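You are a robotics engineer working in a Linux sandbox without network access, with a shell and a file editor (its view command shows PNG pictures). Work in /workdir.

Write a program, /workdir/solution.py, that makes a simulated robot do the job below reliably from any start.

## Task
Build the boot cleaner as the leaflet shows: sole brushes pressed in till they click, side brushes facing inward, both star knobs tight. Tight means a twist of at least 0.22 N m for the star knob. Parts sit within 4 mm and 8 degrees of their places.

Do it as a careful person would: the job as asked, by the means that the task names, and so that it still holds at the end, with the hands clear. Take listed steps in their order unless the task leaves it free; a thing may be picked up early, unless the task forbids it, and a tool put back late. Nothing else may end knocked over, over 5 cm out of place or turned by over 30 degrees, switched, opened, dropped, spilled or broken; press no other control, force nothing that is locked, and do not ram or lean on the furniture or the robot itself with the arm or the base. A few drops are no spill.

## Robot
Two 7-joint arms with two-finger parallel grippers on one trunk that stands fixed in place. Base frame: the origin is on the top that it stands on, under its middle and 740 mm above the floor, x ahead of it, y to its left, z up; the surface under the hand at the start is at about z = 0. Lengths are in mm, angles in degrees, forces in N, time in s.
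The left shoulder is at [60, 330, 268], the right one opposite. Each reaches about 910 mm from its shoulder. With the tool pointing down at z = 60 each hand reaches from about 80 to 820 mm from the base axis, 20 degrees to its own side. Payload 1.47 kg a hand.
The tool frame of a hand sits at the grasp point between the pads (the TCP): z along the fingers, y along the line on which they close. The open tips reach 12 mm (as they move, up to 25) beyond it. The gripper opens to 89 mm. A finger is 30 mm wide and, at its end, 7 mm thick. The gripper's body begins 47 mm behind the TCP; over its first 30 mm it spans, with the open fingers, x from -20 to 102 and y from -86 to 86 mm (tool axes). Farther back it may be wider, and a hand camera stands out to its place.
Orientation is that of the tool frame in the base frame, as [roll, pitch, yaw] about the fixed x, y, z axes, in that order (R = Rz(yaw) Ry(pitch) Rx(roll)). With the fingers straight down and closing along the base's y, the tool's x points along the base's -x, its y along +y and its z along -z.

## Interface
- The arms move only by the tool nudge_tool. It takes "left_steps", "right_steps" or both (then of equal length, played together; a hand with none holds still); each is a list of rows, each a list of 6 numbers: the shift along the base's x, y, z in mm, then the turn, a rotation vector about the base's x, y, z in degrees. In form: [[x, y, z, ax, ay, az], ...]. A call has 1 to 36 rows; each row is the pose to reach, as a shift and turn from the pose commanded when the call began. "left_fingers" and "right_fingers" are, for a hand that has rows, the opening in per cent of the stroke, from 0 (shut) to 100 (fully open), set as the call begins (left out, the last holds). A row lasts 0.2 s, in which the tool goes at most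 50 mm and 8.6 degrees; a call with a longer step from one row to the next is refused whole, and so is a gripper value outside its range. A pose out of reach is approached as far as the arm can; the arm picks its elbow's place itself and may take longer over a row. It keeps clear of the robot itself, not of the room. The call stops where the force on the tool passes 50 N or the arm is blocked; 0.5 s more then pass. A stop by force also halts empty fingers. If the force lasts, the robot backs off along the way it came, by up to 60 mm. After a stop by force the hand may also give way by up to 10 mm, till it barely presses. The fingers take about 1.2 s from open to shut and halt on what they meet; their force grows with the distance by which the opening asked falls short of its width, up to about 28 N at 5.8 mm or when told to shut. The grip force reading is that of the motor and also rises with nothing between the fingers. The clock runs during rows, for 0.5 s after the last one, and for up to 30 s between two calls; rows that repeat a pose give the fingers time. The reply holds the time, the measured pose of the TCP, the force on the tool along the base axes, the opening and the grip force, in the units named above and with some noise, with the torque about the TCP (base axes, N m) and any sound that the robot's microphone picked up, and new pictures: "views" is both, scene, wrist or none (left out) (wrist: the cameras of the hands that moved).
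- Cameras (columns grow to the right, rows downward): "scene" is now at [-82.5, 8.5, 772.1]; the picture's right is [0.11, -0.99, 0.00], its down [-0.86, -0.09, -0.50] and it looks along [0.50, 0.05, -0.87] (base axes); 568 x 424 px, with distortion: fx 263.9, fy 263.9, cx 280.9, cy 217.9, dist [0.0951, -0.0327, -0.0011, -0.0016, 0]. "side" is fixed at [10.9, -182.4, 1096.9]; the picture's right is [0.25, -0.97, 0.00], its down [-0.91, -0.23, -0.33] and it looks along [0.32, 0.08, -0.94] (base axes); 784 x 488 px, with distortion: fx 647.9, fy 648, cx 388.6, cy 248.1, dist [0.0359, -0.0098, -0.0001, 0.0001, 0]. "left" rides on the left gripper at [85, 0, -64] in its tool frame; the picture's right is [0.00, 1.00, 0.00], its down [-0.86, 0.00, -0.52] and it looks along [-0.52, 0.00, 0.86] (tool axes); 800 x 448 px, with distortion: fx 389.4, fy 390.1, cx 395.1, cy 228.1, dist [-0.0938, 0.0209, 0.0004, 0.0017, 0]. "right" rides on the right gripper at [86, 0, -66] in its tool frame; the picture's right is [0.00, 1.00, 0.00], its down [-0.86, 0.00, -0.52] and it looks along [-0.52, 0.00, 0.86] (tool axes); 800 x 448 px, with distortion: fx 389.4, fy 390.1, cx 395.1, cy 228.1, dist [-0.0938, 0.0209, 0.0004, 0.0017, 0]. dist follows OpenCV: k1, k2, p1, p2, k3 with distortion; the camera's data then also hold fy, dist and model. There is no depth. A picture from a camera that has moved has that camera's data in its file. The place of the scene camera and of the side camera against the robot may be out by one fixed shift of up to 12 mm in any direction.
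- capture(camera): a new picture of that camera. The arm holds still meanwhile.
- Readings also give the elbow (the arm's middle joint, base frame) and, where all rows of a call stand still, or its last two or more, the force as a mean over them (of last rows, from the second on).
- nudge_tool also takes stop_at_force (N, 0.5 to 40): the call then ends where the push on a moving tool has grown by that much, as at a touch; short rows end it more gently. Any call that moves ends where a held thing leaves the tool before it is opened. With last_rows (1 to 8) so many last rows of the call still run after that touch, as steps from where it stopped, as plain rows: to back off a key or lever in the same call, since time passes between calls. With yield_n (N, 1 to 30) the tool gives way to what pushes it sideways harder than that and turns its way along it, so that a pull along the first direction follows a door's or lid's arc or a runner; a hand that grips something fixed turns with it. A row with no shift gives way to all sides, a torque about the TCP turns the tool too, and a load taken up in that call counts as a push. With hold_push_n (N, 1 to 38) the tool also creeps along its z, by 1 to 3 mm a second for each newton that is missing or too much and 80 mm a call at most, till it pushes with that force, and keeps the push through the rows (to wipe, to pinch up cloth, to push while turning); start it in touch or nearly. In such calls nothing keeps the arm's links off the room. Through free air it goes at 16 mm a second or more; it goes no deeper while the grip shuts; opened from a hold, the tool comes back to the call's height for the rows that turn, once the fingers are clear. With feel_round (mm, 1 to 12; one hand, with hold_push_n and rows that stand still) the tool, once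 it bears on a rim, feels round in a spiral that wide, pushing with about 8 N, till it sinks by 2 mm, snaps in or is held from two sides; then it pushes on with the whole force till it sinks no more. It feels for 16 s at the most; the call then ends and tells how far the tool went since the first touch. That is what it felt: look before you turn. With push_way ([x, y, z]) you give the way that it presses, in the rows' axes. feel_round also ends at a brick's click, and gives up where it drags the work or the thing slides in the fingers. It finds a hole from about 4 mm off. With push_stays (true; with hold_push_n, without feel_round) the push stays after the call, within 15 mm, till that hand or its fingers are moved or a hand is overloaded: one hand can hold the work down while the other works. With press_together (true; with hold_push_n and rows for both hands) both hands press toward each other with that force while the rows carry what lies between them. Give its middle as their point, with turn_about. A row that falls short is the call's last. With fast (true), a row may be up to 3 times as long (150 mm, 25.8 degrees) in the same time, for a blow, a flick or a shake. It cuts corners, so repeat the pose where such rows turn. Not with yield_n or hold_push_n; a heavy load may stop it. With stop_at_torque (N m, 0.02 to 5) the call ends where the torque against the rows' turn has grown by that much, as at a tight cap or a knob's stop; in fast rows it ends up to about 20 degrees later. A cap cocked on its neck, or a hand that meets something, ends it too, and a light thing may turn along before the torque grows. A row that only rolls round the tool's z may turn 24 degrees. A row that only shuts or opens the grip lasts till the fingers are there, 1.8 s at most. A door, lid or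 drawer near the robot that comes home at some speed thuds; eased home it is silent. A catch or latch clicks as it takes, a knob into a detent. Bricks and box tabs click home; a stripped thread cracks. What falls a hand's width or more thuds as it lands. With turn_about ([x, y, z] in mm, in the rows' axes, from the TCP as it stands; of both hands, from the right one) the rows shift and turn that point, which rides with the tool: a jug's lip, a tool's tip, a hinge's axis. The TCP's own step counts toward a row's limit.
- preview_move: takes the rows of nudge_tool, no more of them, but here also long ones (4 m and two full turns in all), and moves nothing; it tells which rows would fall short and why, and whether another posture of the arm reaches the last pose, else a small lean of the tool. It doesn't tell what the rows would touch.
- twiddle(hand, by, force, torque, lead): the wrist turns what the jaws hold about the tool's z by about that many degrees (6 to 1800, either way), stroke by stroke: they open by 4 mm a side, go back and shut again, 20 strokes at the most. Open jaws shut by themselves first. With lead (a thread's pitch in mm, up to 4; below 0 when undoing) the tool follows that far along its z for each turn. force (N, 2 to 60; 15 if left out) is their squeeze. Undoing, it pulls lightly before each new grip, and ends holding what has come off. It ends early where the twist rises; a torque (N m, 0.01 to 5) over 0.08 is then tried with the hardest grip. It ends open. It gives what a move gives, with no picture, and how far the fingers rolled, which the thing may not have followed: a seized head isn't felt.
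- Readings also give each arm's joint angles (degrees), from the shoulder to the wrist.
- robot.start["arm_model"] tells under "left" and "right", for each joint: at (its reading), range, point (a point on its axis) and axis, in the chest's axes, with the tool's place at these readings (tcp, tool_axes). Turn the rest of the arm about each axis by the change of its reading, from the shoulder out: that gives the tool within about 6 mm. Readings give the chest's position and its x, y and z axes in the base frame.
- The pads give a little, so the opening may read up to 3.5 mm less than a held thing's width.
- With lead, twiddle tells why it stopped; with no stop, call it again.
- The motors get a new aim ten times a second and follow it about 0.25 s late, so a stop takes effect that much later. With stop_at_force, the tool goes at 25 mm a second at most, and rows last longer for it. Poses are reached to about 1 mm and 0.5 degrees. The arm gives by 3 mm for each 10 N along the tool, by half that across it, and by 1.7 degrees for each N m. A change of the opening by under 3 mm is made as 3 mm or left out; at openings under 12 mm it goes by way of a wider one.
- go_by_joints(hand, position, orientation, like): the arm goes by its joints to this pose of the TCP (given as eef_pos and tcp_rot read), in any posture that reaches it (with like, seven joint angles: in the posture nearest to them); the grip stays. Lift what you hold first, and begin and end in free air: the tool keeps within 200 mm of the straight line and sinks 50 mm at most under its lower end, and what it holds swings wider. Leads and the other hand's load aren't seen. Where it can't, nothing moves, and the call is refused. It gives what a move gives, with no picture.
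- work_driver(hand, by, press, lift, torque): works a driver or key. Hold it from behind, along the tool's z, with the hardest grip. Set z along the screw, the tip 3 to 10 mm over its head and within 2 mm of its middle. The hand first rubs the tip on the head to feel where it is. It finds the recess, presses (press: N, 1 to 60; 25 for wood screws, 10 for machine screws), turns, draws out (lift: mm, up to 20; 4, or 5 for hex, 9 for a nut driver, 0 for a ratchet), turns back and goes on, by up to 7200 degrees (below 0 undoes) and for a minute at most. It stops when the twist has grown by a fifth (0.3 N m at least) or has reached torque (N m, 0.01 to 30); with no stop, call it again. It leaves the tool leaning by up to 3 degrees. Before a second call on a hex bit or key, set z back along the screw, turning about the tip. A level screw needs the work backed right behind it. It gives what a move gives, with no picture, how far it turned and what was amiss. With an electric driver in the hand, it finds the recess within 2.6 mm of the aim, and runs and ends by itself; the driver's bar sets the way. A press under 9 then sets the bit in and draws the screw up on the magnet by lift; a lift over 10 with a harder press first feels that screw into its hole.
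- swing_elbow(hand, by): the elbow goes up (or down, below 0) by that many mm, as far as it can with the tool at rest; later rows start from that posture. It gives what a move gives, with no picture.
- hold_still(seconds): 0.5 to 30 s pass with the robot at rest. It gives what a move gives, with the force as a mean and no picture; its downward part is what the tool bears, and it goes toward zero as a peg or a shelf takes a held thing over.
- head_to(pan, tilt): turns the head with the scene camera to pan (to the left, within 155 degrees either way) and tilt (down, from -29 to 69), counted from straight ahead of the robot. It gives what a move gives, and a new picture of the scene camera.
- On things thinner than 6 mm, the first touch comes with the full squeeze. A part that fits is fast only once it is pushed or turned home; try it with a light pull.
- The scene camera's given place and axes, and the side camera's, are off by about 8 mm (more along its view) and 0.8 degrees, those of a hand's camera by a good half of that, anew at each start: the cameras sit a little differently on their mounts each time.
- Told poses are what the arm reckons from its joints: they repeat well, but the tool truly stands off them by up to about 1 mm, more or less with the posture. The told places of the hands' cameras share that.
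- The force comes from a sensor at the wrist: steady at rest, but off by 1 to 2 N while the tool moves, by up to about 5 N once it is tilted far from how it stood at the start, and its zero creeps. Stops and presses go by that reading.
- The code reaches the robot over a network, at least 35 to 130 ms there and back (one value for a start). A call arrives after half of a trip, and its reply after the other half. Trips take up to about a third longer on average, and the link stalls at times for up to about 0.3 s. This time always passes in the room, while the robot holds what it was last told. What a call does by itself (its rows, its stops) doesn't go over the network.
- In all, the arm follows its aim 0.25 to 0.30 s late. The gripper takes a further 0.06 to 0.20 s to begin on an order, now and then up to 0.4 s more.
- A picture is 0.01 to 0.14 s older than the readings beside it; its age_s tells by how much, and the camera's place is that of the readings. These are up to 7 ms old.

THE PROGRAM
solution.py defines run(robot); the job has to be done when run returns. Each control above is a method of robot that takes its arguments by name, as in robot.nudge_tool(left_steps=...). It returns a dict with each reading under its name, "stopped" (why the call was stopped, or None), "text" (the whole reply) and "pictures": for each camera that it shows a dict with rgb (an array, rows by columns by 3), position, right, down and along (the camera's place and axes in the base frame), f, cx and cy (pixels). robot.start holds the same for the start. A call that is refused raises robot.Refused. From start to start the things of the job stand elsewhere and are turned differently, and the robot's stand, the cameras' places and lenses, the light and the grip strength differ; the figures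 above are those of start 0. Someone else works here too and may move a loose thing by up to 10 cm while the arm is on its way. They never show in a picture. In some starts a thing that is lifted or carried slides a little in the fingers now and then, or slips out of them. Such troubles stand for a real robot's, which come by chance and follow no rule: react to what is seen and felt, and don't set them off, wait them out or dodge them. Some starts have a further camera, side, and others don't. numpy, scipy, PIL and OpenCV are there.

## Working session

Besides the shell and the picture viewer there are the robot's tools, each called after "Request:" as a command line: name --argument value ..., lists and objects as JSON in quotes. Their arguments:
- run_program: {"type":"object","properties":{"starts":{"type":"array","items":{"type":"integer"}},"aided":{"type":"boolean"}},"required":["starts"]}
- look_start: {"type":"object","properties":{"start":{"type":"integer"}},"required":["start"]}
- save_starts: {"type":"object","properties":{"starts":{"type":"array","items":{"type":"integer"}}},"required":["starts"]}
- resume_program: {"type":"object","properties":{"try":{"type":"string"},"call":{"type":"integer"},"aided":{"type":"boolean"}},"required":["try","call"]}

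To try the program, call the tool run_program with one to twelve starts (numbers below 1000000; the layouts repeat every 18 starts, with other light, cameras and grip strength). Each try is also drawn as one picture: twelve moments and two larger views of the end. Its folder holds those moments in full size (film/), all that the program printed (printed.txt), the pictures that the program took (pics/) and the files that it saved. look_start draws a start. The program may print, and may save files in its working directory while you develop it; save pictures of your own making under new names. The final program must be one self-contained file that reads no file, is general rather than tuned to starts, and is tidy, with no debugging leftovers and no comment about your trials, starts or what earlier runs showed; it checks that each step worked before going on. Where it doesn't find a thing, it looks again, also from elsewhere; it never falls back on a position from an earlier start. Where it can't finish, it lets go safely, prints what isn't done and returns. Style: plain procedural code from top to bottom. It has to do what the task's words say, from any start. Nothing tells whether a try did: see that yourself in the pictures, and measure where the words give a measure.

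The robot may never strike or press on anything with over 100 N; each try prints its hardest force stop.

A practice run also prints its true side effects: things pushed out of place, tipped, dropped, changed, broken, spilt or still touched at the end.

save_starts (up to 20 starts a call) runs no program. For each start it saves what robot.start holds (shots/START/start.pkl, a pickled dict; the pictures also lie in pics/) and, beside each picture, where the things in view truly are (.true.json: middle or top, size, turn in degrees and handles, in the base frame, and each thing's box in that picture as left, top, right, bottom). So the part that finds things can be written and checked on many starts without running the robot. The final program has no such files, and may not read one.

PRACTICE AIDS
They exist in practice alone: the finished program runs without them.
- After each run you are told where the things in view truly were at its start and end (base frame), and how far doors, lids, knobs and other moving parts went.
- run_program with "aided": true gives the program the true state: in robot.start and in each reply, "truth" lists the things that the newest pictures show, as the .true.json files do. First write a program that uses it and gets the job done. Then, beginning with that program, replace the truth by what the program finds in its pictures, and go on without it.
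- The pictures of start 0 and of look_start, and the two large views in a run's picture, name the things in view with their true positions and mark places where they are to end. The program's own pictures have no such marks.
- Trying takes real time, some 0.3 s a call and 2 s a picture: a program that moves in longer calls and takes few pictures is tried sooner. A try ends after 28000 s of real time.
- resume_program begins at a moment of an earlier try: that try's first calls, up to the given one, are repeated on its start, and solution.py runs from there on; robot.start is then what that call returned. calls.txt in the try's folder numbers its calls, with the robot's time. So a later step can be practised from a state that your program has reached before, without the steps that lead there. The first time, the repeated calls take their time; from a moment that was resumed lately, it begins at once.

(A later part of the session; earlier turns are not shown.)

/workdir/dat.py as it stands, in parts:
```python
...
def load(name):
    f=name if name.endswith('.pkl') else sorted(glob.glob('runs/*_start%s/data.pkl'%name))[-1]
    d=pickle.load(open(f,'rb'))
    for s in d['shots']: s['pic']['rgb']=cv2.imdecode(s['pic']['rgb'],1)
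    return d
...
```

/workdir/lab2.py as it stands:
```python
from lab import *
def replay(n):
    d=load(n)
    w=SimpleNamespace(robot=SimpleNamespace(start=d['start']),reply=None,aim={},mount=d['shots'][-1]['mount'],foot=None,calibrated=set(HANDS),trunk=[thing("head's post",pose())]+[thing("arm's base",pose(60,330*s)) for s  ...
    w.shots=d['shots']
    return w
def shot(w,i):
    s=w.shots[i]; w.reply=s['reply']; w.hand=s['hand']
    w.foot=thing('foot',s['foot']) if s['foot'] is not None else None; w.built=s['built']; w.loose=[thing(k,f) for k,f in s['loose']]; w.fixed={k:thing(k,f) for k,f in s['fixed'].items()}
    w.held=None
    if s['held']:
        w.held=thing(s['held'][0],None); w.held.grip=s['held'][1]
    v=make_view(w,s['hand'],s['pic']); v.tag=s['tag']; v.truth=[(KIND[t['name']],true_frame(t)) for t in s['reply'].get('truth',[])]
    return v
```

```bash
cd /workdir; for n in 33 36; do echo == $n; cut -c1-200 runs/018_start$n/log.txt | tail -22; done; echo == 35; tail -30 runs/018_start35/log.txt | cut -c1-200
```

```text
== 33
 210.2   reach False left [398 18 95] z [46 47 47 47 47 47 83 155 156 156 149 98 137 95]
 210.2   reach False left [398 18 95] z [46 47 47 47 47 111 131 132 132 132 117 98 137 95]
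 210.2   reach False left [398 18 95] z [46 47 47 47 47 47 67 154 156 156 138 98 137 95]
 210.2   reach False left [398 18 95] z [46 47 47 47 58 122 131 132 132 132 132 117 137 95]
 212.4   swing refused
 213.6   swing refused
 213.6   travel False left [398 18 95]
 213.6   haul failed [398 18 95]
 213.6 SPOT [190 -101] 0
 213.6   reach False left [213 -124 57] z [47 51 53 55 57 58 59 60 67 91 99 99 99 97 88 85 84 62 57]
 213.6   reach False left [213 -124 57] z [47 51 53 55 57 58 59 60 97 155 155 148 102 101 96 88 85 62 57]
 213.6   reach False left [213 -124 57] z [47 51 53 55 57 58 59 63 165 166 163 157 108 156 156 152 86 47 57]
 213.6   reach False left [213 -124 57] z [47 51 53 55 57 58 59 100 154 160 160 154 107 154 154 151 86 62 57]
 213.6   reach False left [213 -124 57] z [47 51 53 55 57 58 59 60 161 169 168 163 109 152 158 156 94 62 57]
 213.6   reach False left [213 -124 57] z [47 51 53 55 57 58 129 131 131 129 127 110 109 116 159 158 153 63 57]
 213.6   reach False left [213 -124 57] z [47 51 53 55 57 132 133 135 136 136 135 119 109 108 160 159 154 63 57]
 213.6   swing refused
 213.6   swing refused
 213.6   travel False left [213 -124 57]
 213.6   haul failed [213 -124 57]
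 222.1   swing refused
 222.1   travel False left [260 700 380]
== 36
 250.8   reach False right [407 2 95] z [46 61 61 128 187 221 223 225 192 155 95]
 250.8   reach False right [407 2 95] z [46 61 153 223 226 227 227 226 225 224 95]
 250.8   reach False right [407 2 95] z [46 87 221 242 310 311 311 311 245 224 95]
 250.8   reach False right [407 2 95] z [46 154 224 311 311 311 311 311 311 224 95]
 252.8   swing refused
 253.9   swing refused
 253.9   travel False right [407 2 95]
 253.9   haul failed [407 2 95]
 253.9 SPOT [170 150] 0
 253.9   reach False right [201 143 57] z [48 52 65 65 101 128 130 130 126 80 80 80 73 55 50 57]
 253.9   reach False right [201 143 57] z [48 64 66 70 121 138 139 136 131 89 88 92 72 55 50 57]
 253.9   reach False right [201 143 57] z [48 66 70 77 143 145 146 144 151 151 148 98 94 73 54 57]
 253.9   reach False right [201 143 57] z [48 66 71 129 147 149 148 144 161 157 151 101 96 94 48 57]
 253.9   reach False right [201 143 57] z [48 67 71 129 147 176 207 207 170 167 159 109 104 97 84 57]
 253.9   reach False right [201 143 57] z [48 67 115 180 214 215 238 238 206 199 115 113 107 99 95 57]
 253.9   reach False right [201 143 57] z [48 67 182 216 273 307 309 309 302 203 115 113 110 101 96 57]
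 253.9   swing refused
 253.9   swing refused
 253.9   travel False right [201 143 57]
 253.9   haul failed [201 143 57]
 258.6   swing refused
 258.6   travel False right [260 -700 380]
== 35
1035.5   see_seated True [1.4 0.7 0.2 0.0 0.0 -0.0] 0.96
1035.5 PLAN rain cover [241 334 0] tilt 0 ('left', 20, 168) w 62 side 0 direct
1043.8   look 148 see_part 
1043.8   see_part True [-0.5 -0.0 0.0 0.0 0.0 -0.1] 1.00
1050.2  close_on True [3.7 -0.6 0.2 0.0 0.0 -0.0] 0.71
1050.2   reach False left [361 -73 142] z [44 47 50 52 53 54 54 61 87 118 147 151 142]
1050.2   reach False left [361 -73 142] z [44 47 50 134 138 138 138 136 119 120 148 151 142]
1050.2   reach False left [361 -73 142] z [44 47 50 136 144 145 147 147 144 122 149 151 142]
1050.2   reach False left [361 -73 142] z [44 47 133 143 149 152 154 152 133 132 150 151 142]
1050.2   reach False left [361 -73 142] z [44 47 134 139 149 158 159 159 153 134 150 151 142]
1050.2   reach False left [361 -73 142] z [44 47 50 124 147 154 154 154 135 138 151 151 142]
1050.2   reach False left [361 -73 142] z [44 47 134 139 147 160 163 163 138 136 151 151 142]
1053.0   swing refused
1054.2   swing refused
1054.2   travel False left [361 -73 142]
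1054.2   haul failed [361 -73 142]
1054.2 SPOT [170 -135] 0
1054.2   reach False left [168 -132 51] z [43 46 49 51 52 54 54 129 89 90 92 92 91 48 51]
1054.2   reach False left [168 -132 51] z [43 46 49 51 81 126 138 138 135 114 132 133 133 49 51]
1054.2   reach False left [168 -132 51] z [43 46 49 60 148 151 149 147 141 120 136 137 135 49 51]
1054.2   reach False left [168 -132 51] z [43 46 49 151 152 154 154 150 129 125 146 144 136 44 51]
1054.2   reach False left [168 -132 51] z [43 46 49 151 161 162 160 154 140 131 148 148 145 136 51]
1054.2   reach False left [168 -132 51] z [43 46 49 151 161 162 162 150 129 134 152 152 148 137 51]
1054.2   reach False left [168 -132 51] z [43 46 49 151 152 153 153 135 106 140 156 156 150 138 51]
1054.2   swing refused
1054.2   swing refused
1054.2   travel False left [168 -132 51]
1054.2   haul failed [168 -132 51]
1059.2   swing refused
1059.2   travel False left [260 700 380]
```

```bash
cd /workdir; awk '/PLAN rain/{f=1} f' runs/018_start30/log.txt | cut -c1-150 | head -90
```

```text
 558.0 PLAN rain cover [212 -311 0] tilt 0 ('right', 20, 168) w 62 side 0 direct
 566.5   look 84 see_part 
 566.5   see_part True [0.4 0.1 0.0 0.0 0.0 -0.1] 0.99
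 572.5  close_on True [-0.0 -0.3 -0.4 0.0 -0.0 0.0] 0.77
 572.5   reach True right [309 -54 142] z [43 44 46 52 66 68 67 69 68 67 65 64 62 68 158 157 157 156 153 152 151]
 583.8   look 87 lower_into TRUE-held [1.4 0.2 0.0] z [0.7 0.3]
 583.8   grip_holds True 84:0.7 59:0.2
 583.8   see_foot True [1.1 1.6 -1.0 0.0 0.0 0.3] 0.86
 585.2     reply r [310.8 -52.0 124.1] err [0 0 7] F [-1 0 1] o 37.8 F  u 98.3
 587.6   look 88 lower_into TRUE-held [1.1 0.6 0.4] z [0.1 0.7]
 587.6   grip_holds True 84:0.8 59:0.2
 587.6   see_foot True [-0.4 -0.4 0.4 0.0 0.0 0.2] 0.69
 588.7     reply r [309.7 -53.3 122.9] err [-1 -1 6] F [-2 0 -1] o 37.8 F  u 96.7
 591.9     reply r [313.0 -52.2 124.0] err [1 1 7] F [-0 0 0] o 37.8 F  u 97.8
 595.3     reply r [310.2 -52.3 123.6] err [-1 -1 6] F [-1 0 0] o 37.8 F  u 97.4
 597.8   look 89 lower_into TRUE-held [0.8 0.5 -0.1] z [0.6 0.2]
 597.8   grip_holds True 84:0.8 59:0.2
 597.8   see_foot True [0.1 0.4 -0.1 0.0 0.0 -0.0] 0.75
 598.9     reply r [310.4 -51.4 123.6] err [0 -0 7] F [-1 1 0] o 37.8 F  u 97.5
 601.4   look 90 lower_into TRUE-held [0.6 0.7 -0.2] z [0.5 0.1]
 601.4   grip_holds True 84:0.8 59:0.3
 601.4   see_foot True [-0.2 -0.4 0.0 0.0 0.0 0.1] 0.85
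 604.5     reply r [309.6 -51.8 111.6] err [0 1 4] F [-1 -0 1] o 37.8 F  u 85.5
 606.7  lower_into True 85.5 [0 -108]
 609.2   look 91 see_seated 
 609.2   see_seated True [-0.9 0.1 0.7 0.0 0.0 -0.3] 0.95
 609.2 PLAN rain cover [94 31 0] tilt 0 ('right', 32, 0) w 62 side 0 via
 617.6   swing refused
 617.6   travel False right [87 88 135]
 617.6 PLAN rain cover [94 31 0] tilt 0 ('right', 40, 0) w 48 side 0 via
 624.9   swing refused
 624.9   travel False right [88 81 137]
 624.9 PLAN rain cover [94 31 0] tilt 0 ('right', 41, 0) w 62 side 0 via
 630.8   swing refused
 630.8   travel False right [88 81 141]
 630.8 PLAN rain cover [94 31 0] tilt 0 ('left', 50, 0) w 48 side 0 via
 647.5   look 92 see_part 
 647.5   see_part True [1.7 0.3 0.0 0.0 0.0 -0.2] 0.94
 653.3  close_on True [-0.1 0.8 0.5 0.0 -0.0 0.0] 0.93
 653.3 SPOT [170 -160] 0
 653.3   reach True left [137 -123 51] z [41 41 41 41 41 51]
 659.0     reply l [137.0 -122.6 26.7] err [0 -0 4] F [-0 1 1] o 37.8 F  u 1.6
 664.9 PLAN rain cover [170 -160 0] tilt 0 ('left', 50, 0) w 62 side 0 via
 675.4   look 95 see_part 
 675.4   see_part True [0.1 -1.0 0.0 0.0 0.0 -0.5] 1.00
 681.4  close_on True [0.5 0.3 0.1 -0.0 -0.0 0.0] 0.91
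 681.4 SPOT [170 -160] 0
 681.4   reach True left [137 -123 51] z [41 51]
 684.6     reply l [136.6 -123.9 26.5] err [-0 -1 3] F [-0 1 0] o 37.8 F  u 0.9
 690.6 PLAN rain cover [170 -160 0] tilt 0 ('left', 50, 0) w 62 side 0 via
 699.9   look 98 see_part 
 699.9   see_part True [-1.3 -0.3 0.0 0.0 0.0 -0.1] 1.00
 706.0  close_on True [0.6 0.2 0.1 0.0 -0.0 0.0] 0.93
 706.0 SPOT [170 -160] 0
 706.0   reach True left [137 -124 51] z [41 51]
 709.2     reply l [137.0 -124.7 26.6] err [0 -1 3] F [-0 0 0] o 37.8 F  u 1.0
 715.4 PLAN rain cover [170 -160 0] tilt 0 ('left', 50, 0) w 62 side 0 via
 724.8   look 101 see_part 
 724.8   see_part True [-1.3 -0.5 0.0 0.0 0.0 -0.2] 0.96
 730.2  close_on True [0.3 0.3 -0.0 -0.0 0.0 0.0] 0.94
 730.2 SPOT [170 -160] 0
 730.2   reach True left [137 -123 52] z [42 52]
 733.4     reply l [136.8 -123.1 26.4] err [0 0 3] F [-1 1 2] o 37.8 F  u 0.7
 739.4 PLAN rain cover [170 -160 0] tilt 0 ('left', 50, 0) w 62 side 0 via
 749.1   look 104 see_part 
 749.1   see_part True [-0.8 -1.0 0.0 0.0 0.0 -0.1] 0.99
 755.4  close_on True [0.6 0.3 -0.1 0.0 0.0 0.0] 0.93
 755.4 SPOT [170 -160] 0
 755.4   reach True left [137 -124 52] z [42 52]
 758.5     reply l [136.6 -123.9 26.8] err [-0 -0 3] F [-1 1 0] o 37.8 F  u 0.8
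 764.5 PLAN rain cover [170 -160 0] tilt 0 ('left', 50, 0) w 62 side 0 via
 773.6   look 107 see_part 
 773.6   see_part True [-1.2 0.3 0.0 0.0 0.0 -0.4] 1.00
 779.3  close_on True [6.4 0.2 0.2 0.0 0.0 0.0] 0.83
 779.3 SPOT [170 -180] 0
 779.3   reach True left [184 -139 51] z [41 41 41 41 41 51]
 783.9     reply l [183.9 -139.3 26.5] err [0 -1 3] F [-0 0 1] o 37.8 F  u 0.9
 789.9 PLAN rain cover [170 -180 0] tilt 0 ('left', 50, 0) w 62 side 0 via
 789.9     reply l [183.0 -139.0 156.2] err [-1 0 -4] F [-1 0 0] o 62.4   
 795.6   look 110 see_part 
 795.6   see_part True [-6.2 0.7 0.0 0.0 0.0 -0.2] 0.97
 801.0  close_on True [0.5 1.3 -0.3 0.0 -0.0 0.0] 0.93
 801.0 SPOT [170 -180] 0
 801.0   reach True left [186 -133 52] z [42 52]
 804.2     reply l [186.5 -134.0 26.7] err [0 -1 3] F [-1 0 0] o 37.8 F  u 0.7
 810.2 PLAN rain cover [170 -180 0] tilt 0 ('left', 50, 0) w 62 side 0 via
 815.8   look 113 see_part 
 815.8   see_part True [-0.8 -0.3 0.0 0.0 0.0 -0.3] 0.96
 822.1  close_on True [0.3 1.1 0.1 0.0 0.0 -0.0] 0.89
 822.1 SPOT [170 -180] 0
```

```bash
cd /workdir; cut -c1-150 runs/018_start31/log.txt | tail -n +20; awk '/PLAN star/{f=1} f' runs/018_start32/log.txt | cut -c1-150 | head -60
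```

```text
 160.3   look 31 lower_into TRUE-held [-0.8 -0.1 -0.0] z [-1.3 -0.3]
 160.3   grip_holds True 54:0.4 16:0.2
 160.3   see_foot True [0.3 0.1 0.4 0.0 0.0 -0.0] 0.81
 164.5     reply l [408.2 150.2 45.6] err [0 -0 3] F [-1 0 0] o 42.2 F  u 12.8
 166.2  lower_into True 12.8 [0 0]
 170.4     reply l [373.0 151.1 75.7] err [1 0 8] F [0 0 1] o 0.0 F  
 172.5     reply l [373.8 150.5 74.4] err [0 0 0] F [-8 4 26] o 0.0  heard: snap 
 174.6     reply l [372.0 151.3 92.9] err [-2 1 -12] F [-0 0 -0] o 0.0   
 175.8  press_home True
 175.8   look 32 see_seated 
 175.8   see_seated True [0.1 -0.2 0.0 0.0 0.0 -0.3] 0.67
 175.8 PLAN sole brush [377 412 1] tilt 0 ('left', 40, 0) w 66 side 0 direct
 181.4   look 33 see_part 
 181.4   see_part False [0.0 0.0 0.0 0.0 0.0 0.0] 0.37
 186.2   look 34 look_from 
 188.8   look 35 look_from 
 190.7   look 36 look_from 
 193.3   look 37 look_from 
 193.3   identify sole brush 4 [431 495 1 65 1]
 193.3 PLAN sole brush [431 495 1] tilt 1 ('left', 40, 0) w 66 side 0 direct
 206.7   look 38 see_part 
 206.7   see_part True [-0.2 0.3 -0.0 -0.0 -0.0 -0.0] 0.75
 213.6  close_on True [0.7 0.5 -0.4 0.0 -0.0 -0.0] 0.86
 213.6   reach True left [404 206 96] z [47 47 47 47 79 97 155 155 155]
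 219.5   look 41 lower_into TRUE-held [-0.7 -0.0 0.5] z [-2.0 0.5]
 219.5   grip_holds True 54:2.0 16:0.1
 219.5   see_foot True [1.0 0.2 0.5 0.0 0.0 -0.2] 0.69
 223.7     reply l [405.7 206.3 45.9] err [1 -0 3] F [-2 0 5] o 42.2   u 12.6
 225.1  lower_into True 12.6 [0 56]
 225.1     reply l [405.6 206.8 45.6] err [1 0 3] F [-0 2 -1] o 48.1   
 229.3     reply l [373.8 206.5 75.6] err [0 -1 7] F [-0 0 0] o 0.0 F  
 231.4     reply l [374.5 206.2 74.4] err [0 0 0] F [-11 2 26] o 0.0  heard: snap 
 233.6     reply l [373.3 207.4 94.4] err [-1 1 -10] F [0 -0 -0] o 0.0   
 234.7  press_home True
 234.7   look 42 see_seated 
 234.7   see_seated True [-1.6 -0.0 -0.9 0.0 0.0 0.2] 0.73
 234.7 PLAN sole brush [211 44 0] tilt 0 ('left', 100, 0) w 52 side 0 direct
 239.2   look 43 see_part 
 239.2   see_part True [1.1 1.0 0.0 0.0 0.0 0.6] 0.91
 245.7  close_on True [0.3 1.0 -0.3 0.0 0.0 -0.0] 0.94
 245.7   reach True left [406 96 96] z [51 61 57 98 98 98 138 96]
 251.1   look 46 lower_into TRUE-held [-1.5 -0.8 -0.2] z [-1.3 -0.6]
 251.1   grip_holds True 54:0.4 16:0.1
 251.1   see_foot True [-1.1 -0.3 -0.5 0.0 0.0 0.3] 0.73
 253.3     reply l [405.1 95.2 50.0] err [0 -1 3] F [-1 -0 0] o 42.2 F  u 17.0
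 256.1   look 47 lower_into TRUE-held [-1.5 -1.1 0.3] z [-1.0 0.0]
 256.1   grip_holds True 54:1.1 16:0.2
 256.1   see_foot True [3.7 5.4 8.6 0.0 0.0 0.1] 0.67
 256.1     reply l [406.1 97.2 55.1] err [-2 -4 -0] F [-4 -9 -4] o 42.2   u 13.9
 257.4     reply l [407.5 97.0 54.1] err [-1 -4 3] F [0 -0 -1] o 42.2 F  u 12.7
 258.8  lower_into True 12.7 [0 -56]
 262.9     reply l [376.0 99.8 78.8] err [-0 -0 2] F [-0 -0 0] o 0.0 F  
 265.3     reply l [376.9 99.3 78.5] err [0 0 0] F [-10 5 26] o 0.0   
 267.5     reply l [375.5 100.6 96.0] err [-1 1 -12] F [-0 0 -0] o 0.0   
 271.8     reply l [378.2 98.3 78.2] err [0 0 0] F [-15 9 39] o 0.0   
 274.0     reply l [376.2 100.0 91.8] err [-2 2 -16] F [-0 0 0] o 0.0   
 278.9     reply l [343.2 99.0 76.6] err [0 0 0] F [-14 8 38] o 0.0   
 281.1     reply l [341.4 100.7 90.5] err [-2 2 -16] F [-0 -0 0] o 0.0   
 284.9     reply l [411.3 99.9 80.6] err [0 -0 4] F [-1 0 2] o 0.0 F  
 287.2     reply l [413.7 97.8 80.1] err [0 0 0] F [-14 8 38] o 0.0   
 289.4     reply l [410.9 100.5 91.4] err [-3 3 -19] F [-1 0 0] o 0.0   
 290.6  press_home False
 290.6   look 48 see_seated 
 290.6   see_seated True [-1.1 -0.2 1.0 0.0 0.0 -0.6] 0.83
 290.6 PLAN mud bar [534 190 6] tilt 0 ('left', 30, 0) w 30 side 0 direct
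 295.1   look 49 see_part 
 295.1   see_part True [-0.5 -0.3 0.0 0.0 0.0 0.1] 0.58
 301.7  close_on True [-0.4 1.0 -0.0 0.0 0.0 0.0] 0.79
 301.7   reach True left [288 131 119] z [101 122 122 122 122 122 122 122 180 122 122]
 301.7     reply l [494.4 174.4 122.4] err [207 44 0] F [-1 -1 -0] o 0.0  the held thing left the tool; the commanded pose   u 66.6
 303.7 take_reply RAISED Lost slipped in the fingers
 308.9   look 52 look_from 
 311.5   look 53 look_from 
 313.3   look 54 look_from 
 315.9   look 55 look_from 
 315.9   identify mud bar 4 [473 200 13 68 100]
 315.9 choose_grasp RAISED Trouble no hand can take the mud bar
 614.5 PLAN star knob [110 -116 0] tilt 0 ('right', 40, -168) w 59.5 side 0 direct
 621.7   travel False right [110 -116 141]
 621.7 PLAN star knob [110 -116 0] tilt 0 ('right', 30, 168) w 59.5 side 0 direct
 633.5   look 98 see_part 
 633.5   see_part True [-0.5 0.7 0.0 0.0 0.0 -1.0] 0.89
 633.5   reach False right [110 -115 31] z [56]
 633.5  close_on False  0.89
 633.5 PLAN star knob [110 -115 0] tilt 0 ('left', 100, 0) w 59.5 side 0 direct
 651.1   look 99 see_part 
 651.1   see_part True [0.5 -1.1 0.0 0.0 0.0 -0.1] 0.83
 656.8  close_on True [-0.8 -0.1 -0.5 0.0 -0.0 -0.5] 0.71
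 656.8   reach True left [351 153 170] z [47 47 47 47 47 47 108 158 160 167 170]
 663.3   look 102 lower_into TRUE-held [1.0 -1.4 -3.0] z [-5.3 -0.9]
 663.3   grip_holds False 93:2.3 12:2.6
 663.3  lower_into False 126.7 [0 108]
 663.3 SPOT [170 -125] 0
 663.3   reach True left [171 -125 57] z [167 167 158 151 71 47 47 47 47 57]
 670.0     reply l [171.0 -125.6 35.7] err [0 -0 7] F [0 -0 -0] o 34.7 F  u -7.7
 675.8 PLAN star knob [170 -125 0] tilt 0 ('left', 100, 0) w 59.5 side 0 direct
 682.1   look 103 see_part 
 682.1   see_part True [1.1 -3.5 0.0 0.0 0.0 -2.3] 0.86
 687.8  close_on True [-1.0 -0.0 -0.7 -0.0 -0.0 -0.2] 0.83
 687.8   reach True left [352 153 171] z [47 47 47 47 51 89 151 159 168 171]
 694.1   look 106 lower_into TRUE-held [0.3 0.5 0.8] z [-0.5 0.9]
 694.1   grip_holds True 94:1.2 14:0.8
 694.1   see_foot True [-1.1 0.9 -2.2 0.0 0.0 -0.2] 0.78
 697.7  lower_into True 102.8 [0 108]
 697.7     reply l [352.2 153.8 140.5] err [0 0 0] F [0 -0 -0] o 0.0 the grip shut on nothing heard: thud fi 
 720.0  tighten False
 722.8   look 107 see_seated 
 722.8   see_seated False [1.0 0.5 2.3 0.0 0.0 3.4] 0.21
 727.0   look 108 look_from 
 729.7   look 109 look_from 
 731.9   look 110 look_from 
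 734.6   look 111 look_from 
 734.6 identify RAISED ValueError zero-size array to reduction operation minimum which has no identity
```

```bash
cd /workdir; grep -v "look \|grip_holds True\|reach True" runs/018_start35/log.txt | cut -c1-140 | head -170
```

```text
  56.6 calib right [-4.4 -2.7 0.8 0.3 -0.2 -0.2] [364.3 35.0 0.5] 0.85
  75.2 calib left [-0.3 -0.5 -6.6 -0.0 -0.3 -0.2] [364.0 34.1 0.3] 0.86
  75.2 parts True sole[183 -255 98] sole[331 416 70] sole[351 231 17] mud [513 44 81] side[481 -257 68] side[530 257 -31] rain[303 -197 40] 
  75.2 PLAN sole brush [331 416 0] tilt 0 ('left', 40, 0) w 66 side 0 direct
 110.6   see_part True [-0.5 0.8 0.0 0.0 0.0 -0.4] 0.97
 117.5  close_on True [-2.0 -0.2 -0.2 0.0 0.0 -0.0] 0.91
 124.8   see_foot True [0.5 -0.4 0.1 0.0 0.0 0.1] 0.73
 127.1     reply l [398.1 34.4 48.5] err [-0 0 2] F [0 0 0] o 42.0 F  u 16.0
 129.3  lower_into True 16.0 [0 0]
 133.4     reply l [364.9 33.3 77.8] err [0 -0 10] F [-0 0 1] o 0.0 F  
 135.3     reply l [365.1 32.8 77.5] err [0 0 0] F [-11 8 26] o 0.0   
 137.5     reply l [364.3 33.6 96.1] err [-1 1 -11] F [-0 0 -0] o 0.0   
 139.5     reply l [364.9 33.6 77.8] err [0 -0 10] F [0 0 0] o 0.0 F  
 141.3     reply l [364.7 33.3 77.3] err [0 0 0] F [-16 12 38] o 0.0   
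 143.5     reply l [364.2 34.2 92.1] err [-0 1 -15] F [-0 0 -0] o 0.0   
 146.4     reply l [400.3 32.9 79.8] err [1 -1 12] F [0 0 0] o 0.0 F  
 148.1     reply l [402.2 31.6 79.1] err [0 0 0] F [-13 11 39] o 0.0   
 150.3     reply l [399.5 34.1 90.5] err [-3 2 -19] F [0 0 -0] o 0.0   
 154.0     reply l [330.5 32.6 76.0] err [1 -1 8] F [0 0 0] o 0.0 F  
 156.0     reply l [330.7 32.0 75.8] err [0 0 0] F [-14 12 38] o 0.0   
 158.2     reply l [330.0 33.0 90.1] err [-1 1 -16] F [-0 0 -0] o 0.0   
 159.4  press_home False
 159.4   see_seated False [-0.0 0.0 -0.0 0.0 0.0 -0.0] 0.00
 170.9   identify sole brush 4 [367 36 3 -1 4]
 170.9 PLAN sole brush [367 36 3] tilt 4 ('left', 5, 0) w 66 side 0 via
 186.2   see_part True [74.0 0.1 4.9 0.2 -0.1 -1.0] 0.69
 186.2 PLAN sole brush [441 34 4] tilt 4 ('left', 30, 0) w 66 side 0 via
 193.3   see_part True [0.0 -1.1 0.1 -0.0 0.0 2.0] 0.67
 198.6  close_on False  0.58
 198.6 PLAN sole brush [441 33 4] tilt 4 ('left', 70, 0) w 66 side 0 via
 208.4   see_part True [8.2 0.7 0.2 -0.1 0.0 -1.2] 0.69
 213.5  close_on False  0.40
 213.5 PLAN sole brush [449 34 3] tilt 4 ('left', 22, 0) w 66 side 0 via
 223.2   see_part True [0.0 -0.0 0.0 -0.0 0.0 2.0] 0.57
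 223.2     reply l [453.1 34.8 0.7] err [21 -1 42] F [16 4 -1] o 84.0  the force on the tool passed its limit at 66 N (t  
 225.9  close_on False  0.57
 225.9 PLAN sole brush [449 34 3] tilt 4 ('left', 26, 0) w 66 side 0 via
 225.9     reply l [456.0 29.7 181.0] err [3 -5 27] F [0 0 -1] o 67.2   
 234.0   see_part True [4.0 0.2 -0.0 0.0 -0.0 1.8] 0.40
 234.0     reply l [458.8 31.7 31.2] err [73 -5 135] F [2 1 0] o 67.2  the force on the tool passed its limit at 50 N (t  
 236.3  close_on False  0.40
 236.3 PLAN sole brush [453 34 3] tilt 4 ('left', 84, 0) w 66 side 0 via
 247.1   see_part True [-3.4 0.3 0.0 0.0 -0.0 -2.1] 0.67
 247.1     reply l [459.6 30.5 28.6] err [27 -6 70] F [2 -0 4] o 68.8  the force on the tool passed its limit at 64 N (t  
 249.8  close_on False  0.67
 249.8 PLAN sole brush [449 34 3] tilt 4 ('left', 88, 0) w 66 side 0 via
 249.8     reply l [457.0 30.3 157.4] err [-3 -0 -1] F [0 1 -0] o 66.0   
 257.7   see_part True [-2.1 -0.3 0.1 0.1 -0.1 -0.5] 0.52
 257.7     reply l [456.0 29.8 27.5] err [74 -10 128] F [2 1 4] o 67.6  the force on the tool passed its limit at 63 N (t  
 260.6  close_on False  0.52
 260.6 PLAN sole brush [447 34 4] tilt 4 ('left', 38, 0) w 66 side 0 via
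 260.6     reply l [454.8 30.3 156.9] err [-1 0 -2] F [1 1 -1] o 65.7   
 272.0   see_part False [-0.0 0.0 -0.0 -0.0 0.0 -0.0] 0.34
 284.6   identify sole brush 4 [377 35 22 0 3]
 284.6 PLAN sole brush [377 35 22] tilt 3 ('left', 20, 0) w 66 side 0 via
 298.1   see_part True [-3.4 -2.0 -0.1 0.0 -0.1 0.1] 0.88
 307.1  close_on False  0.75
 307.1 PLAN sole brush [374 33 22] tilt 3 ('left', 10, 0) w 66 side 0 via
 311.9   see_part True [4.0 1.7 0.1 0.0 -0.0 -1.1] 0.85
 317.3  close_on False  0.71
 317.3 PLAN sole brush [378 35 22] tilt 3 ('left', 30, 0) w 66 side 0 via
 322.6   see_part True [-4.8 0.8 0.1 -0.0 0.0 1.2] 0.82
 331.4  close_on False  0.87
 331.4 PLAN sole brush [373 36 22] tilt 3 ('left', 80, 0) w 66 side 0 via
 339.8   see_part True [-2.9 -1.9 -0.1 -0.0 0.1 0.5] 0.86
 348.9  close_on False  0.59
 348.9 PLAN sole brush [370 34 22] tilt 3 ('left', 0, 0) w 66 side 0 via
 357.4   see_part True [-4.0 -0.6 -0.0 0.0 -0.1 -0.6] 1.00
 362.7  close_on False  0.00
 362.7 PLAN sole brush [366 33 22] tilt 3 ('left', 21, 0) w 66 side 0 via
 368.0   see_part True [-1.6 0.8 0.0 0.0 -0.1 0.1] 0.87
 376.3  close_on False  0.88
 376.3 PLAN sole brush [365 34 22] tilt 3 ('left', 40, 0) w 66 side 0 via
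 381.3   see_part True [-2.2 1.4 0.1 -0.0 0.2 -1.4] 0.77
 389.7  close_on False  0.77
 389.7 PLAN sole brush [362 35 22] tilt 3 ('left', 90, 0) w 66 side 0 via
 397.9   see_part True [3.2 -1.9 -0.1 -0.0 0.0 1.1] 0.87
 407.3  close_on False  0.76
 407.3 PLAN sole brush [365 33 22] tilt 3 ('left', 100, 0) w 66 side 0 via
 412.7   see_part True [-0.2 2.0 0.1 0.0 -0.1 0.4] 0.79
 421.7  close_on False  0.64
 421.7 PLAN sole brush [365 35 22] tilt 3 ('left', 11, 0) w 66 side 0 via
 430.5   see_part True [-0.0 -2.4 -0.1 0.0 -0.1 -0.9] 1.00
 438.5  close_on False  0.56
 438.5 PLAN sole brush [365 33 22] tilt 3 ('left', 50, 0) w 66 side 0 via
 444.1   see_part True [1.2 1.7 0.1 -0.0 0.0 1.5] 0.79
 449.6  close_on False  0.78
 449.6 PLAN sole brush [366 35 22] tilt 3 ('left', 70, 0) w 66 side 0 via
 458.2   see_part True [-4.0 -0.3 -0.0 0.0 -0.1 -0.6] 0.85
 467.2  close_on False  0.49
 467.2 PLAN sole brush [362 34 22] tilt 3 ('left', 110, 0) w 66 side 0 via
 472.6   see_part True [-1.9 -0.3 -0.0 -0.0 0.1 0.2] 0.89
 481.1  close_on False  0.91
 481.1 PLAN sole brush [361 34 22] tilt 3 ('left', 81, 0) w 66 side 0 via
 486.3   see_part True [2.0 0.2 0.0 -0.0 0.2 -1.2] 0.88
 494.6  close_on False  0.86
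 494.6 PLAN sole brush [363 34 22] tilt 3 ('left', 31, 0) w 66 side 0 via
 503.0   see_part True [-0.7 -0.7 -0.0 0.0 -0.1 0.4] 0.79
 511.8  close_on False  0.70
 511.8 PLAN sole brush [362 34 22] tilt 3 ('right', 20, 0) w 66 side 0 via
 523.3   see_part True [2.2 0.6 0.0 0.0 -0.1 -0.2] 0.85
 528.9  close_on True [0.8 0.6 -0.6 0.0 0.0 0.0] 0.68
 528.9 SPOT [190 143] 0
 533.9     reply r [190.0 142.1 43.1] err [-0 -0 13] F [-1 -2 2] o 36.0 F  u 10.2
 536.0 take_reply RAISED Lost slipped in the fingers
 536.8 SPOT [190 143] 0
 539.7     reply r [191.0 142.7 43.1] err [1 0 3] F [-0 -0 -0] o 36.0 F  u 0.2
 545.5 PLAN sole brush [190 143 0] tilt 0 ('left', 100, 0) w 66 side 0 direct
 556.0   see_part True [-0.7 0.1 0.0 0.0 0.0 0.3] 0.87
 562.8  close_on True [-0.2 0.4 -0.1 0.0 0.0 -0.0] 0.97
 567.8   see_foot True [-0.9 0.1 -0.1 0.0 0.0 0.1] 0.73
 572.1     reply l [396.1 34.8 45.2] err [1 0 4] F [0 1 0] o 42.0 F  u 12.9
 573.4  lower_into True 12.9 [0 0]
 577.2     reply l [363.6 32.9 74.8] err [0 -1 7] F [-1 0 0] o 0.0 F  
 579.3     reply l [364.0 33.3 73.6] err [0 0 0] F [-8 9 24] o 0.0  heard: snap st 
 581.5     reply l [363.3 33.7 92.2] err [-1 0 -11] F [-0 -0 -0] o 0.0   
 582.8  press_home True
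 582.8   see_seated True [-0.5 0.0 0.0 0.0 0.0 -0.4] 0.85
 582.8 PLAN sole brush [351 231 0] tilt 0 ('left', 40, 0) w 66 side 0 direct
 586.6   see_part True [-0.5 -0.0 0.0 0.0 0.0 -0.4] 0.81
 593.5  close_on True [-0.1 -1.5 -0.3 0.0 -0.0 0.0] 0.62
 599.1   see_foot True [-0.9 0.1 -0.2 0.0 0.0 0.1] 0.75
 603.4     reply l [395.1 91.2 45.4] err [1 -1 4] F [-1 0 0] o 42.0 F  u 13.2
 604.9  lower_into True 13.2 [0 56]
 609.0     reply l [361.8 90.6 74.7] err [-0 1 7] F [-1 0 1] o 0.0 F  
 611.0     reply l [361.6 90.3 73.7] err [0 0 0] F [-11 8 28] o 0.0  heard: snap st 
 613.2     reply l [361.2 90.6 93.1] err [-0 0 -11] F [-0 0 -0] o 0.0   
 614.4  press_home True
 614.4   see_seated True [1.6 -0.6 0.4 0.0 0.0 -0.0] 0.80
 614.4 PLAN sole brush [183 -255 0] tilt 0 ('right', 40, 168) w 52 side 0 direct
 626.1   see_part True [0.4 0.7 0.0 0.0 0.0 -0.1] 0.93
 633.2  close_on True [0.4 -0.2 0.2 -0.0 0.0 0.0] 0.92
 633.2     reply r [202.6 -38.7 92.9] err [-179 -22 -44] F [-1 -0 -0] o 17.2  the held thing left the tool; the commanded pose   u 64.6
 637.3 take_reply RAISED Lost slipped in the fingers
 652.2   identify sole brush 4 [226 -150 39 167 179]
 652.2 PLAN sole brush [226 -150 39] tilt 179 ('right', 0, 0) w 65.4 side 180 via
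 662.4   see_part True [-0.5 -0.1 0.0 -0.0 -0.0 0.1] 0.98
 668.5  close_on True [0.4 0.2 0.1 -0.0 0.0 0.0] 0.73
 668.5 MEET [380 0 118]
 687.4  close_on True [-3.9 -1.6 1.3 -0.0 0.0 0.0] 0.73
 693.5 MEET [460 -40 90]
 693.5   reach False left [488 -37 119] z [111 112 121 127 130 131 128 128 137 142 136 125 119]
 705.8     reply r [429.9 -27.4 76.9] err [2 -3 3] F [-3 -6 9] o 72.0   
 713.5  close_on True [-3.1 -0.4 1.9 0.0 0.0 -0.0] 0.64
 723.8 SPOT [190 103] 0
 734.8     reply r [181.1 137.7 34.5] err [-0 0 7] F [-0 0 0] o 42.0 F  u 4.4
 740.2 PLAN sole brush [190 103 0] tilt 0 ('right', 40, 0) w 66 side 0 direct
 740.2     reply r [181.3 137.3 156.7] err [-0 -0 -3] F [-0 -0 0] o 66.4   
 744.3   see_part True [5.5 0.2 0.0 0.0 0.0 1.2] 0.80
 751.3  close_on True [0.9 0.1 0.1 -0.0 0.0 0.0] 0.89
 756.9   see_foot True [0.7 0.7 0.5 0.0 0.0 -0.4] 0.71
 761.2     reply r [395.2 -20.7 45.0] err [0 1 3] F [-0 -0 1] o 42.0 F  u 12.7
 762.9  lower_into True 12.7 [0 -56]
 767.2     reply r [363.5 -21.8 76.0] err [-0 -1 8] F [-0 -0 1] o 0.0 F  
 769.3     reply r [363.6 -21.5 74.7] err [0 0 0] F [-9 -9 26] o 0.0  heard: snap st 
 771.5     reply r [363.3 -21.9 93.2] err [-0 -0 -12] F [-0 -0 -0] o 0.0   
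 772.7  press_home True
 772.7   see_seated True [0.4 0.4 -0.3 0.0 0.0 -0.0] 0.88
 772.7 PLAN mud bar [513 44 6] tilt 0 ('right', 30, 0) w 30 side 0 direct
 777.5   see_part True [0.6 -0.3 0.0 0.0 0.0 0.2] 0.91
 783.5  close_on True [-1.5 0.0 0.6 -0.0 -0.0 0.0] 0.73
 788.5   see_foot True [0.2 0.2 0.1 0.0 0.0 0.1] 0.79
 790.1     reply r [276.2 62.0 86.1] err [0 1 6] F [-0 -0 0] o 6.0 F  u 39.6
 792.7   see_foot True [-0.2 0.0 -0.0 0.0 0.0 -0.0] 0.82
 793.8     reply r [275.5 59.6 84.0] err [-0 -1 3] F [-0 -1 -0] o 6.0 F  u 37.5
 797.5     reply r [275.6 63.1 85.0] err [0 1 4] F [-0 -0 1] o 6.0 F  u 38.2
 800.8     reply r [274.7 60.9 85.5] err [-0 -1 5] F [0 -0 0] o 6.0 F  u 39.2
 803.2   see_foot True [0.5 -0.1 -0.0 0.0 0.0 0.0] 0.77
 804.3     reply r [275.4 60.0 84.7] err [0 -0 4] F [-0 -0 -1] o 6.0 F  u 38.1
 806.9   see_foot True [-0.5 0.2 0.1 0.0 0.0 0.0] 0.82
```

```bash
cd /workdir; awk '/PLAN mud/{f=1} f' runs/018_start37/log.txt | grep -v "look_from\|reach True" | cut -c1-140 | head -150
```

```text
 211.8 PLAN mud bar [480 88 6] tilt 0 ('right', 30, 0) w 30 side 0 direct
 216.1   look 36 see_part 
 216.1   see_part True [-0.6 0.1 0.0 0.0 0.0 -0.6] 0.53
 222.0  close_on True [-0.1 -0.4 0.3 0.0 -0.0 0.0] 0.79
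 227.2   look 39 lower_into TRUE-held [0.4 1.1 0.5] z [0.2 -0.1]
 227.2   grip_holds True 9:0.2 30:0.5
 227.2   see_foot True [-0.1 0.6 0.0 0.0 0.0 0.1] 0.77
 232.1     reply r [219.0 11.3 58.3] err [0 1 3] F [0 -0 -1] o 6.1 F  u 11.4
 234.8  lower_into True 11.4 [-88 0]
 237.0   look 40 see_seated 
 237.0   see_seated True [0.4 -0.2 -0.6 0.0 0.0 -0.2] 0.96
 237.0 PLAN side brush [424 -283 0] tilt 0 ('right', 20, 0) w 54 side 0 direct
 241.2   look 41 see_part 
 241.2   see_part True [-0.1 0.4 0.0 0.0 0.0 0.2] 1.00
 247.7  close_on True [0.0 -0.4 -0.1 0.0 0.0 -0.0] 0.98
 252.4   look 44 lower_into TRUE-held [0.3 0.6 0.0] z [0.6 0.4]
 252.4   grip_holds True 53:0.4 75:0.1
 252.4   see_foot True [-0.0 -0.6 -0.5 0.0 0.0 -0.1] 0.79
 259.8     reply r [330.7 -103.1 109.2] err [0 -0 4] F [-0 -0 -3] o 29.9 F  u 12.5
 262.4  lower_into True 12.5 [0 -108]
 264.8   look 45 see_seated 
 264.8   see_seated True [0.4 -0.0 0.4 0.0 0.0 -0.1] 0.93
 264.8 PLAN side brush [550 128 0] tilt 0 ('left', 20, 0) w 54 side 0 direct
 273.9   look 46 see_part 
 273.9   see_part True [-0.4 0.6 0.0 0.0 0.0 0.2] 1.00
 280.3  close_on True [-0.7 0.9 -0.3 0.0 -0.0 0.0] 0.88
 280.3     reply l [288.6 110.7 224.1] err [0 1 0] F [0 0 0] o 0.0  the held thing left the tool; the commanded pose   u 127.2
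 284.9 take_reply RAISED Lost slipped in the fingers
 294.6   identify side brush 4 [264 227 0 -161 0]
 294.6 PLAN side brush [264 227 0] tilt 0 ('left', 70, 0) w 54 side 0 direct
 308.9   look 53 see_part 
 308.9   see_part True [0.3 -0.1 0.0 -0.0 0.0 0.0] 1.00
 314.7  close_on True [0.2 0.1 -0.1 -0.0 -0.0 -0.0] 0.90
 319.2   look 56 lower_into TRUE-held [0.1 0.1 -3.4] z [-4.6 -3.2]
 319.2   grip_holds False 54:3.2 72:2.2
 319.2  lower_into False 127.0 [0 108]
 319.2 SPOT [490 234] 0
 325.6     reply l [490.4 233.9 100.8] err [0 -0 7] F [0 0 -2] o 29.9 F  u 4.1
 331.4 PLAN side brush [490 234 0] tilt 0 ('left', 70, 0) w 54 side 0 direct
 335.1   look 57 see_part 
 335.1   see_part True [-1.0 0.0 0.0 0.0 0.0 0.1] 1.00
 340.8  close_on True [0.3 0.2 -0.1 0.0 -0.0 -0.0] 0.98
 346.1   look 60 lower_into TRUE-held [0.9 -0.2 0.7] z [0.4 -0.0]
 346.1   grip_holds True 52:0.1 70:0.1
 346.1   see_foot True [1.0 -0.7 1.3 0.0 0.0 1.2] 0.58
 349.5     reply l [289.2 108.0 189.8] err [1 0 70] F [2 0 -2] o 29.9 F  u 91.7
 351.8   look 61 lower_into TRUE-held [0.9 -0.5 -4.3] z [-4.5 -3.1]
 351.8   grip_holds False 52:4.2 70:2.8
 351.8  lower_into False 95.5 [0 108]
 351.8 SPOT [490 234] 0
 358.4     reply l [489.4 234.0 101.6] err [-1 -0 8] F [-0 0 -1] o 29.9 F  u 3.6
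 363.9 PLAN side brush [490 234 0] tilt 0 ('left', 70, 0) w 54 side 0 direct
 367.2   look 62 see_part 
 367.2   see_part True [0.2 0.6 0.0 0.0 0.0 0.4] 1.00
 372.8  close_on True [0.5 -0.2 0.2 -0.0 -0.0 -0.0] 0.98
 378.1   look 65 lower_into TRUE-held [0.3 -0.1 -0.3] z [0.3 0.1]
 378.1   grip_holds True 53:0.1 71:0.1
 378.1   see_foot True [0.4 0.2 0.2 0.0 0.0 0.1] 0.58
 381.5     reply l [289.4 108.0 184.6] err [1 0 65] F [0 -0 -2] o 29.9 F  u 86.7
 384.0   look 66 lower_into TRUE-held [0.6 0.5 -0.4] z [0.2 -0.0]
 384.0   grip_holds True 53:0.1 71:0.2
 384.0   see_foot True [0.3 -0.3 0.0 0.0 0.0 0.1] 0.56
 385.0     reply l [289.0 107.7 184.3] err [0 0 64] F [1 0 -2] o 29.9 F  u 86.3
 391.3     reply l [289.3 108.1 111.3] err [1 1 5] F [6 2 -5] o 29.9 F  u 13.3
 393.7  lower_into True 13.3 [0 108]
 395.3     reply l [287.0 107.0 163.3] err [-2 -1 2] F [1 -0 0] o 50.3   
 396.5   look 67 see_seated 
 396.5   see_seated True [-1.1 -0.8 -1.3 0.0 0.0 -0.5] 0.98
 396.5 PLAN rain cover [67 156 0] tilt 0 ('left', 70, 168) w 62 side 0 direct
 396.5     reply l [287.1 106.9 163.1] err [-2 -1 2] F [0 -0 0] o 62.6   
 405.4   look 68 see_part 
 405.4   see_part True [0.3 -0.3 0.0 0.0 0.0 -0.0] 0.99
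 410.9  close_on True [0.4 -0.5 -0.4 0.0 -0.0 -0.0] 0.72
 410.9   reach False left [336 -104 143] z [46 53 62 75 87 87 127 136 144 152 152]
 410.9   reach False left [336 -104 143] z [46 53 85 92 105 126 134 143 149 153 152]
 410.9     reply l [131.7 91.2 91.9] err [-204 195 -61] F [0 -0 0] o 0.0  the held thing left the tool; the commanded pose   u 63.8
 413.0 take_reply RAISED Lost slipped in the fingers
 417.0   travel False left [103 64 220]
 429.9   identify rain cover 3 [80 136 30 116 179]
 429.9 PLAN rain cover [238 -346 0] tilt 0 ('right', 70, 168) w 62 side 0 direct
 445.9   look 74 see_part 
 445.9   see_part True [0.6 -0.2 0.0 0.0 0.0 0.0] 0.99
 451.2  close_on True [0.6 0.9 -0.1 0.0 0.0 0.0] 0.76
 453.2   swing refused
 454.4   swing refused
 455.7   swing refused
 455.7   travel False right [335 -102 143]
 455.7   haul failed [335 -102 143]
 455.7 SPOT [330 -295] 0
 463.2     reply r [331.7 -294.3 31.4] err [1 0 8] F [-0 -0 -1] o 38.1 F  u 3.2
 468.7 PLAN rain cover [330 -295 0] tilt 0 ('right', 70, 0) w 62 side 0 direct
 477.0   look 77 see_part 
 477.0   see_part True [-0.7 -0.9 0.0 0.0 0.0 -0.1] 1.00
 482.2  close_on True [0.7 0.8 0.1 -0.0 0.0 -0.0] 0.79
 482.2     reply r [349.0 -245.6 41.1] err [13 -143 -111] F [-0 0 0] o 0.0  the held thing left the tool; the commanded pose   u 13.1
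 483.9 take_reply RAISED Lost slipped in the fingers
 495.1   identify rain cover 4 [332 -293 0 157 1]
 495.1 PLAN rain cover [332 -293 0] tilt 1 ('right', 70, 0) w 62 side 0 direct
 505.9   look 84 see_part 
 505.9   see_part True [0.5 0.2 -0.0 -0.0 0.0 0.0] 0.99
 511.1  close_on True [0.7 0.6 -0.1 0.0 -0.0 -0.0] 0.71
 515.6   look 87 lower_into TRUE-held [-1.3 -1.1 -2.8] z [-3.1 -2.4]
 515.6   grip_holds False 78:2.8 63:2.2
 515.6  lower_into False 114.8 [0 -108]
 515.6 SPOT [330 -235] 0
 520.4     reply r [331.4 -233.8 29.5] err [1 0 6] F [-0 -0 -0] o 38.1 F  u 1.4
 526.1 PLAN rain cover [330 -235 0] tilt 0 ('right', 70, 0) w 62 side 0 direct
 529.5   look 88 see_part 
 529.5   see_part True [-0.9 -0.1 0.0 0.0 0.0 -0.2] 0.99
 535.5  close_on True [0.6 0.5 -0.0 -0.0 0.0 -0.0] 0.81
 539.7   look 91 lower_into TRUE-held [-1.3 -0.8 0.6] z [0.1 0.1]
 539.7   grip_holds True 79:0.5 63:0.1
 539.7   see_foot True [0.1 0.2 -0.1 0.0 0.0 -0.7] 0.70
 541.2     reply r [334.6 -102.5 123.8] err [0 0 5] F [-0 -0 0] o 38.1 F  u 95.8
 544.0   look 92 lower_into TRUE-held [-1.0 -1.0 -0.2] z [0.3 0.3]
 544.0   grip_holds True 79:0.3 63:0.1
 544.0   see_foot True [0.7 3.4 17.5 0.0 0.0 -0.5] 0.65
 546.1  lower_into True 81.0 [0 -108]
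 548.5   look 93 see_seated 
 548.5   see_seated False [0.5 -0.7 -10.7 0.0 0.0 -1.4] 0.69
 548.5 PLAN rain cover [80 136 30] tilt 179 ('right', 12, 0) w 62.0 side 180 via
 557.6   look 94 see_part 
 557.6   see_part True [0.6 -2.4 0.1 0.0 -0.0 -0.8] 0.50
 566.9  close_on False  0.52
 566.9 PLAN rain cover [78 136 30] tilt 179 ('left', 10, 168) w 62.0 side 180 via
 583.0   look 96 see_part 
 583.0   see_part True [-1.0 -2.4 0.0 0.0 -0.0 -1.5] 0.93
 583.0   reach False left [88 112 40] z [46]
 583.0  close_on False  0.93
 583.0 PLAN rain cover [76 134 30] tilt 179 ('left', 12, 0) w 62.0 side 180 via
 587.0   travel False left [106 84 148]
 587.0 PLAN rain cover [76 134 30] tilt 179 ('left', 11, 168) w 62.0 side 180 via
 591.0   look 97 see_part 
 591.0   see_part True [0.1 0.4 -0.0 0.0 -0.0 -0.1] 0.83
 591.0   reach False left [89 112 44] z [46]
 591.0  close_on False  0.83
 591.0 PLAN rain cover [77 134 30] tilt 179 ('left', 14, 168) w 62.0 side 180 via
 595.3   look 98 see_part 
 595.3   see_part False [-0.0 0.0 0.0 0.0 -0.0 -0.0] 0.00
 598.9   travel False left [43 61 220]
 599.9   travel False left [77 131 220]
 599.9   travel False left [85 31 220]
 599.9   travel False left [122 67 220]
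 613.8   travel False right [74 74 220]
 613.8   swing refused
 613.8   travel False right [78 174 220]
 613.8   swing refused
 613.8   travel False right [37 143 220]
 613.8   identify rain cover 1 [79 136 14 118 163]
 613.8 choose_grasp RAISED Trouble no hand can take the rain cover
```

```bash
cd /workdir; ls runs/018_start33; sed -n '135,150p' runs/018_start33/calls.txt | cut -c1-220; grep -n "PLAN\|close_on" runs/018_start33/log.txt runs/018_start36/log.txt| cut -c1-150; python3 - <<'EOF'
from lab2 import *
for n in (33,36,35):
    d=load(str(n)); s=d['shots'][-1]; print(n,s['tag'],s['hand'],s['reply'][s['hand']+'_joint angles'],s['reply'][s['hand']+'_eef_pos'],s['reply'][s['hand']+'_tcp_rot'],s['reply'][s['hand']+'_elbow'])
print(d['start']['arm_model']['left']['range']); print(np.array(d['start']['arm_model']['left']['point']))
EOF
```

```text
calls.txt
data.pkl
film
film.png
log.txt
pics
printed.txt
solution.py
135 195.9 s capture
136 197.2 s nudge_tool
137 198.3 s nudge_tool
138 201.7 s go_by_joints
139 201.7 s preview_move
140 203.1 s nudge_tool
141 203.1 s capture
142 204.0 s preview_move
143 205.6 s nudge_tool
144 207.8 s nudge_tool
145 207.9 s capture
146 210.2 s nudge_tool
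147 210.2 s capture
148 210.6 s preview_move
149 210.6 s preview_move
150 210.7 s preview_move
runs/018_start33/log.txt:4:  74.3 PLAN sole brush [325 -138 0] tilt 0 ('left', 100, 0) w 66 side 0 direct
runs/018_start33/log.txt:7: 119.9  close_on True [-0.0 1.5 -0.4 -0.0 0.0 -0.0] 0.89
runs/018_start33/log.txt:29: 159.5 PLAN sole brush [423 310 0] tilt 0 ('left', 40, 168) w 66 side 0 direct
runs/018_start33/log.txt:32: 174.6  close_on True [0.9 -1.1 -0.1 -0.0 -0.0 -0.0] 0.91
runs/018_start33/log.txt:45: 195.9 PLAN sole brush [221 436 0] tilt 0 ('left', 40, 168) w 66 side 0 direct
runs/018_start33/log.txt:48: 210.2  close_on True [-0.0 1.0 -0.1 0.0 -0.0 -0.0] 0.92
runs/018_start36/log.txt:5: 134.3 PLAN sole brush [450 452 0] tilt 0 ('left', 40, 0) w 66 side 0 direct
runs/018_start36/log.txt:8: 179.1  close_on True [-3.8 0.7 -0.1 -0.0 -0.0 0.0] 0.86
runs/018_start36/log.txt:21: 201.2 PLAN sole brush [307 292 0] tilt 0 ('left', 40, 0) w 66 side 0 direct
runs/018_start36/log.txt:24: 211.9  close_on True [-3.7 1.2 0.2 0.0 0.0 0.0] 0.83
runs/018_start36/log.txt:37: 231.3 PLAN sole brush [249 -345 0] tilt 0 ('right', 100, 168) w 66 side 0 direct
runs/018_start36/log.txt:40: 250.8  close_on True [0.3 -0.0 0.3 0.0 -0.0 -0.0] 0.91
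33 note_grip left [79.2, -16.7, -102.2, 151.4, 145.4, -29.6, -126.1] [245.0, 457.0, 32.2] [180.0, 0.1, 46.5] [93.0, 433.0, 544.8]
36 note_grip right [110.7, -12.3, -108.0, 151.1, 153.8, -27.4, -134.1] [279.2, -353.7, 31.9] [180.0, -0.1, -20.0] [134.1, -386.1, 551.0]
35 note_grip left [96.2, -3.7, -93.6, 157.4, 170.5, -22.5, -77.7] [241.4, 333.4, 26.4] [179.9, 0.1, 90.9] [115.0, 346.9, 560.0]
[[-175.0, 175.0], [-116.0, 118.0], [-175.0, 175.0], [-3.0, 181.0], [-175.0, 175.0], [-95.0, 178.0], [-175.0, 175.0]]
[[ 60.  330.    0. ]
 [ 60.  330.    0. ]
 [-21.3 473.5 242.2]
 [ 16.1 448.8 269.4]
 [283.8 240.9 361.2]
 [283.8 240.9 361.2]
 [341.4 191.5 264. ]]
```

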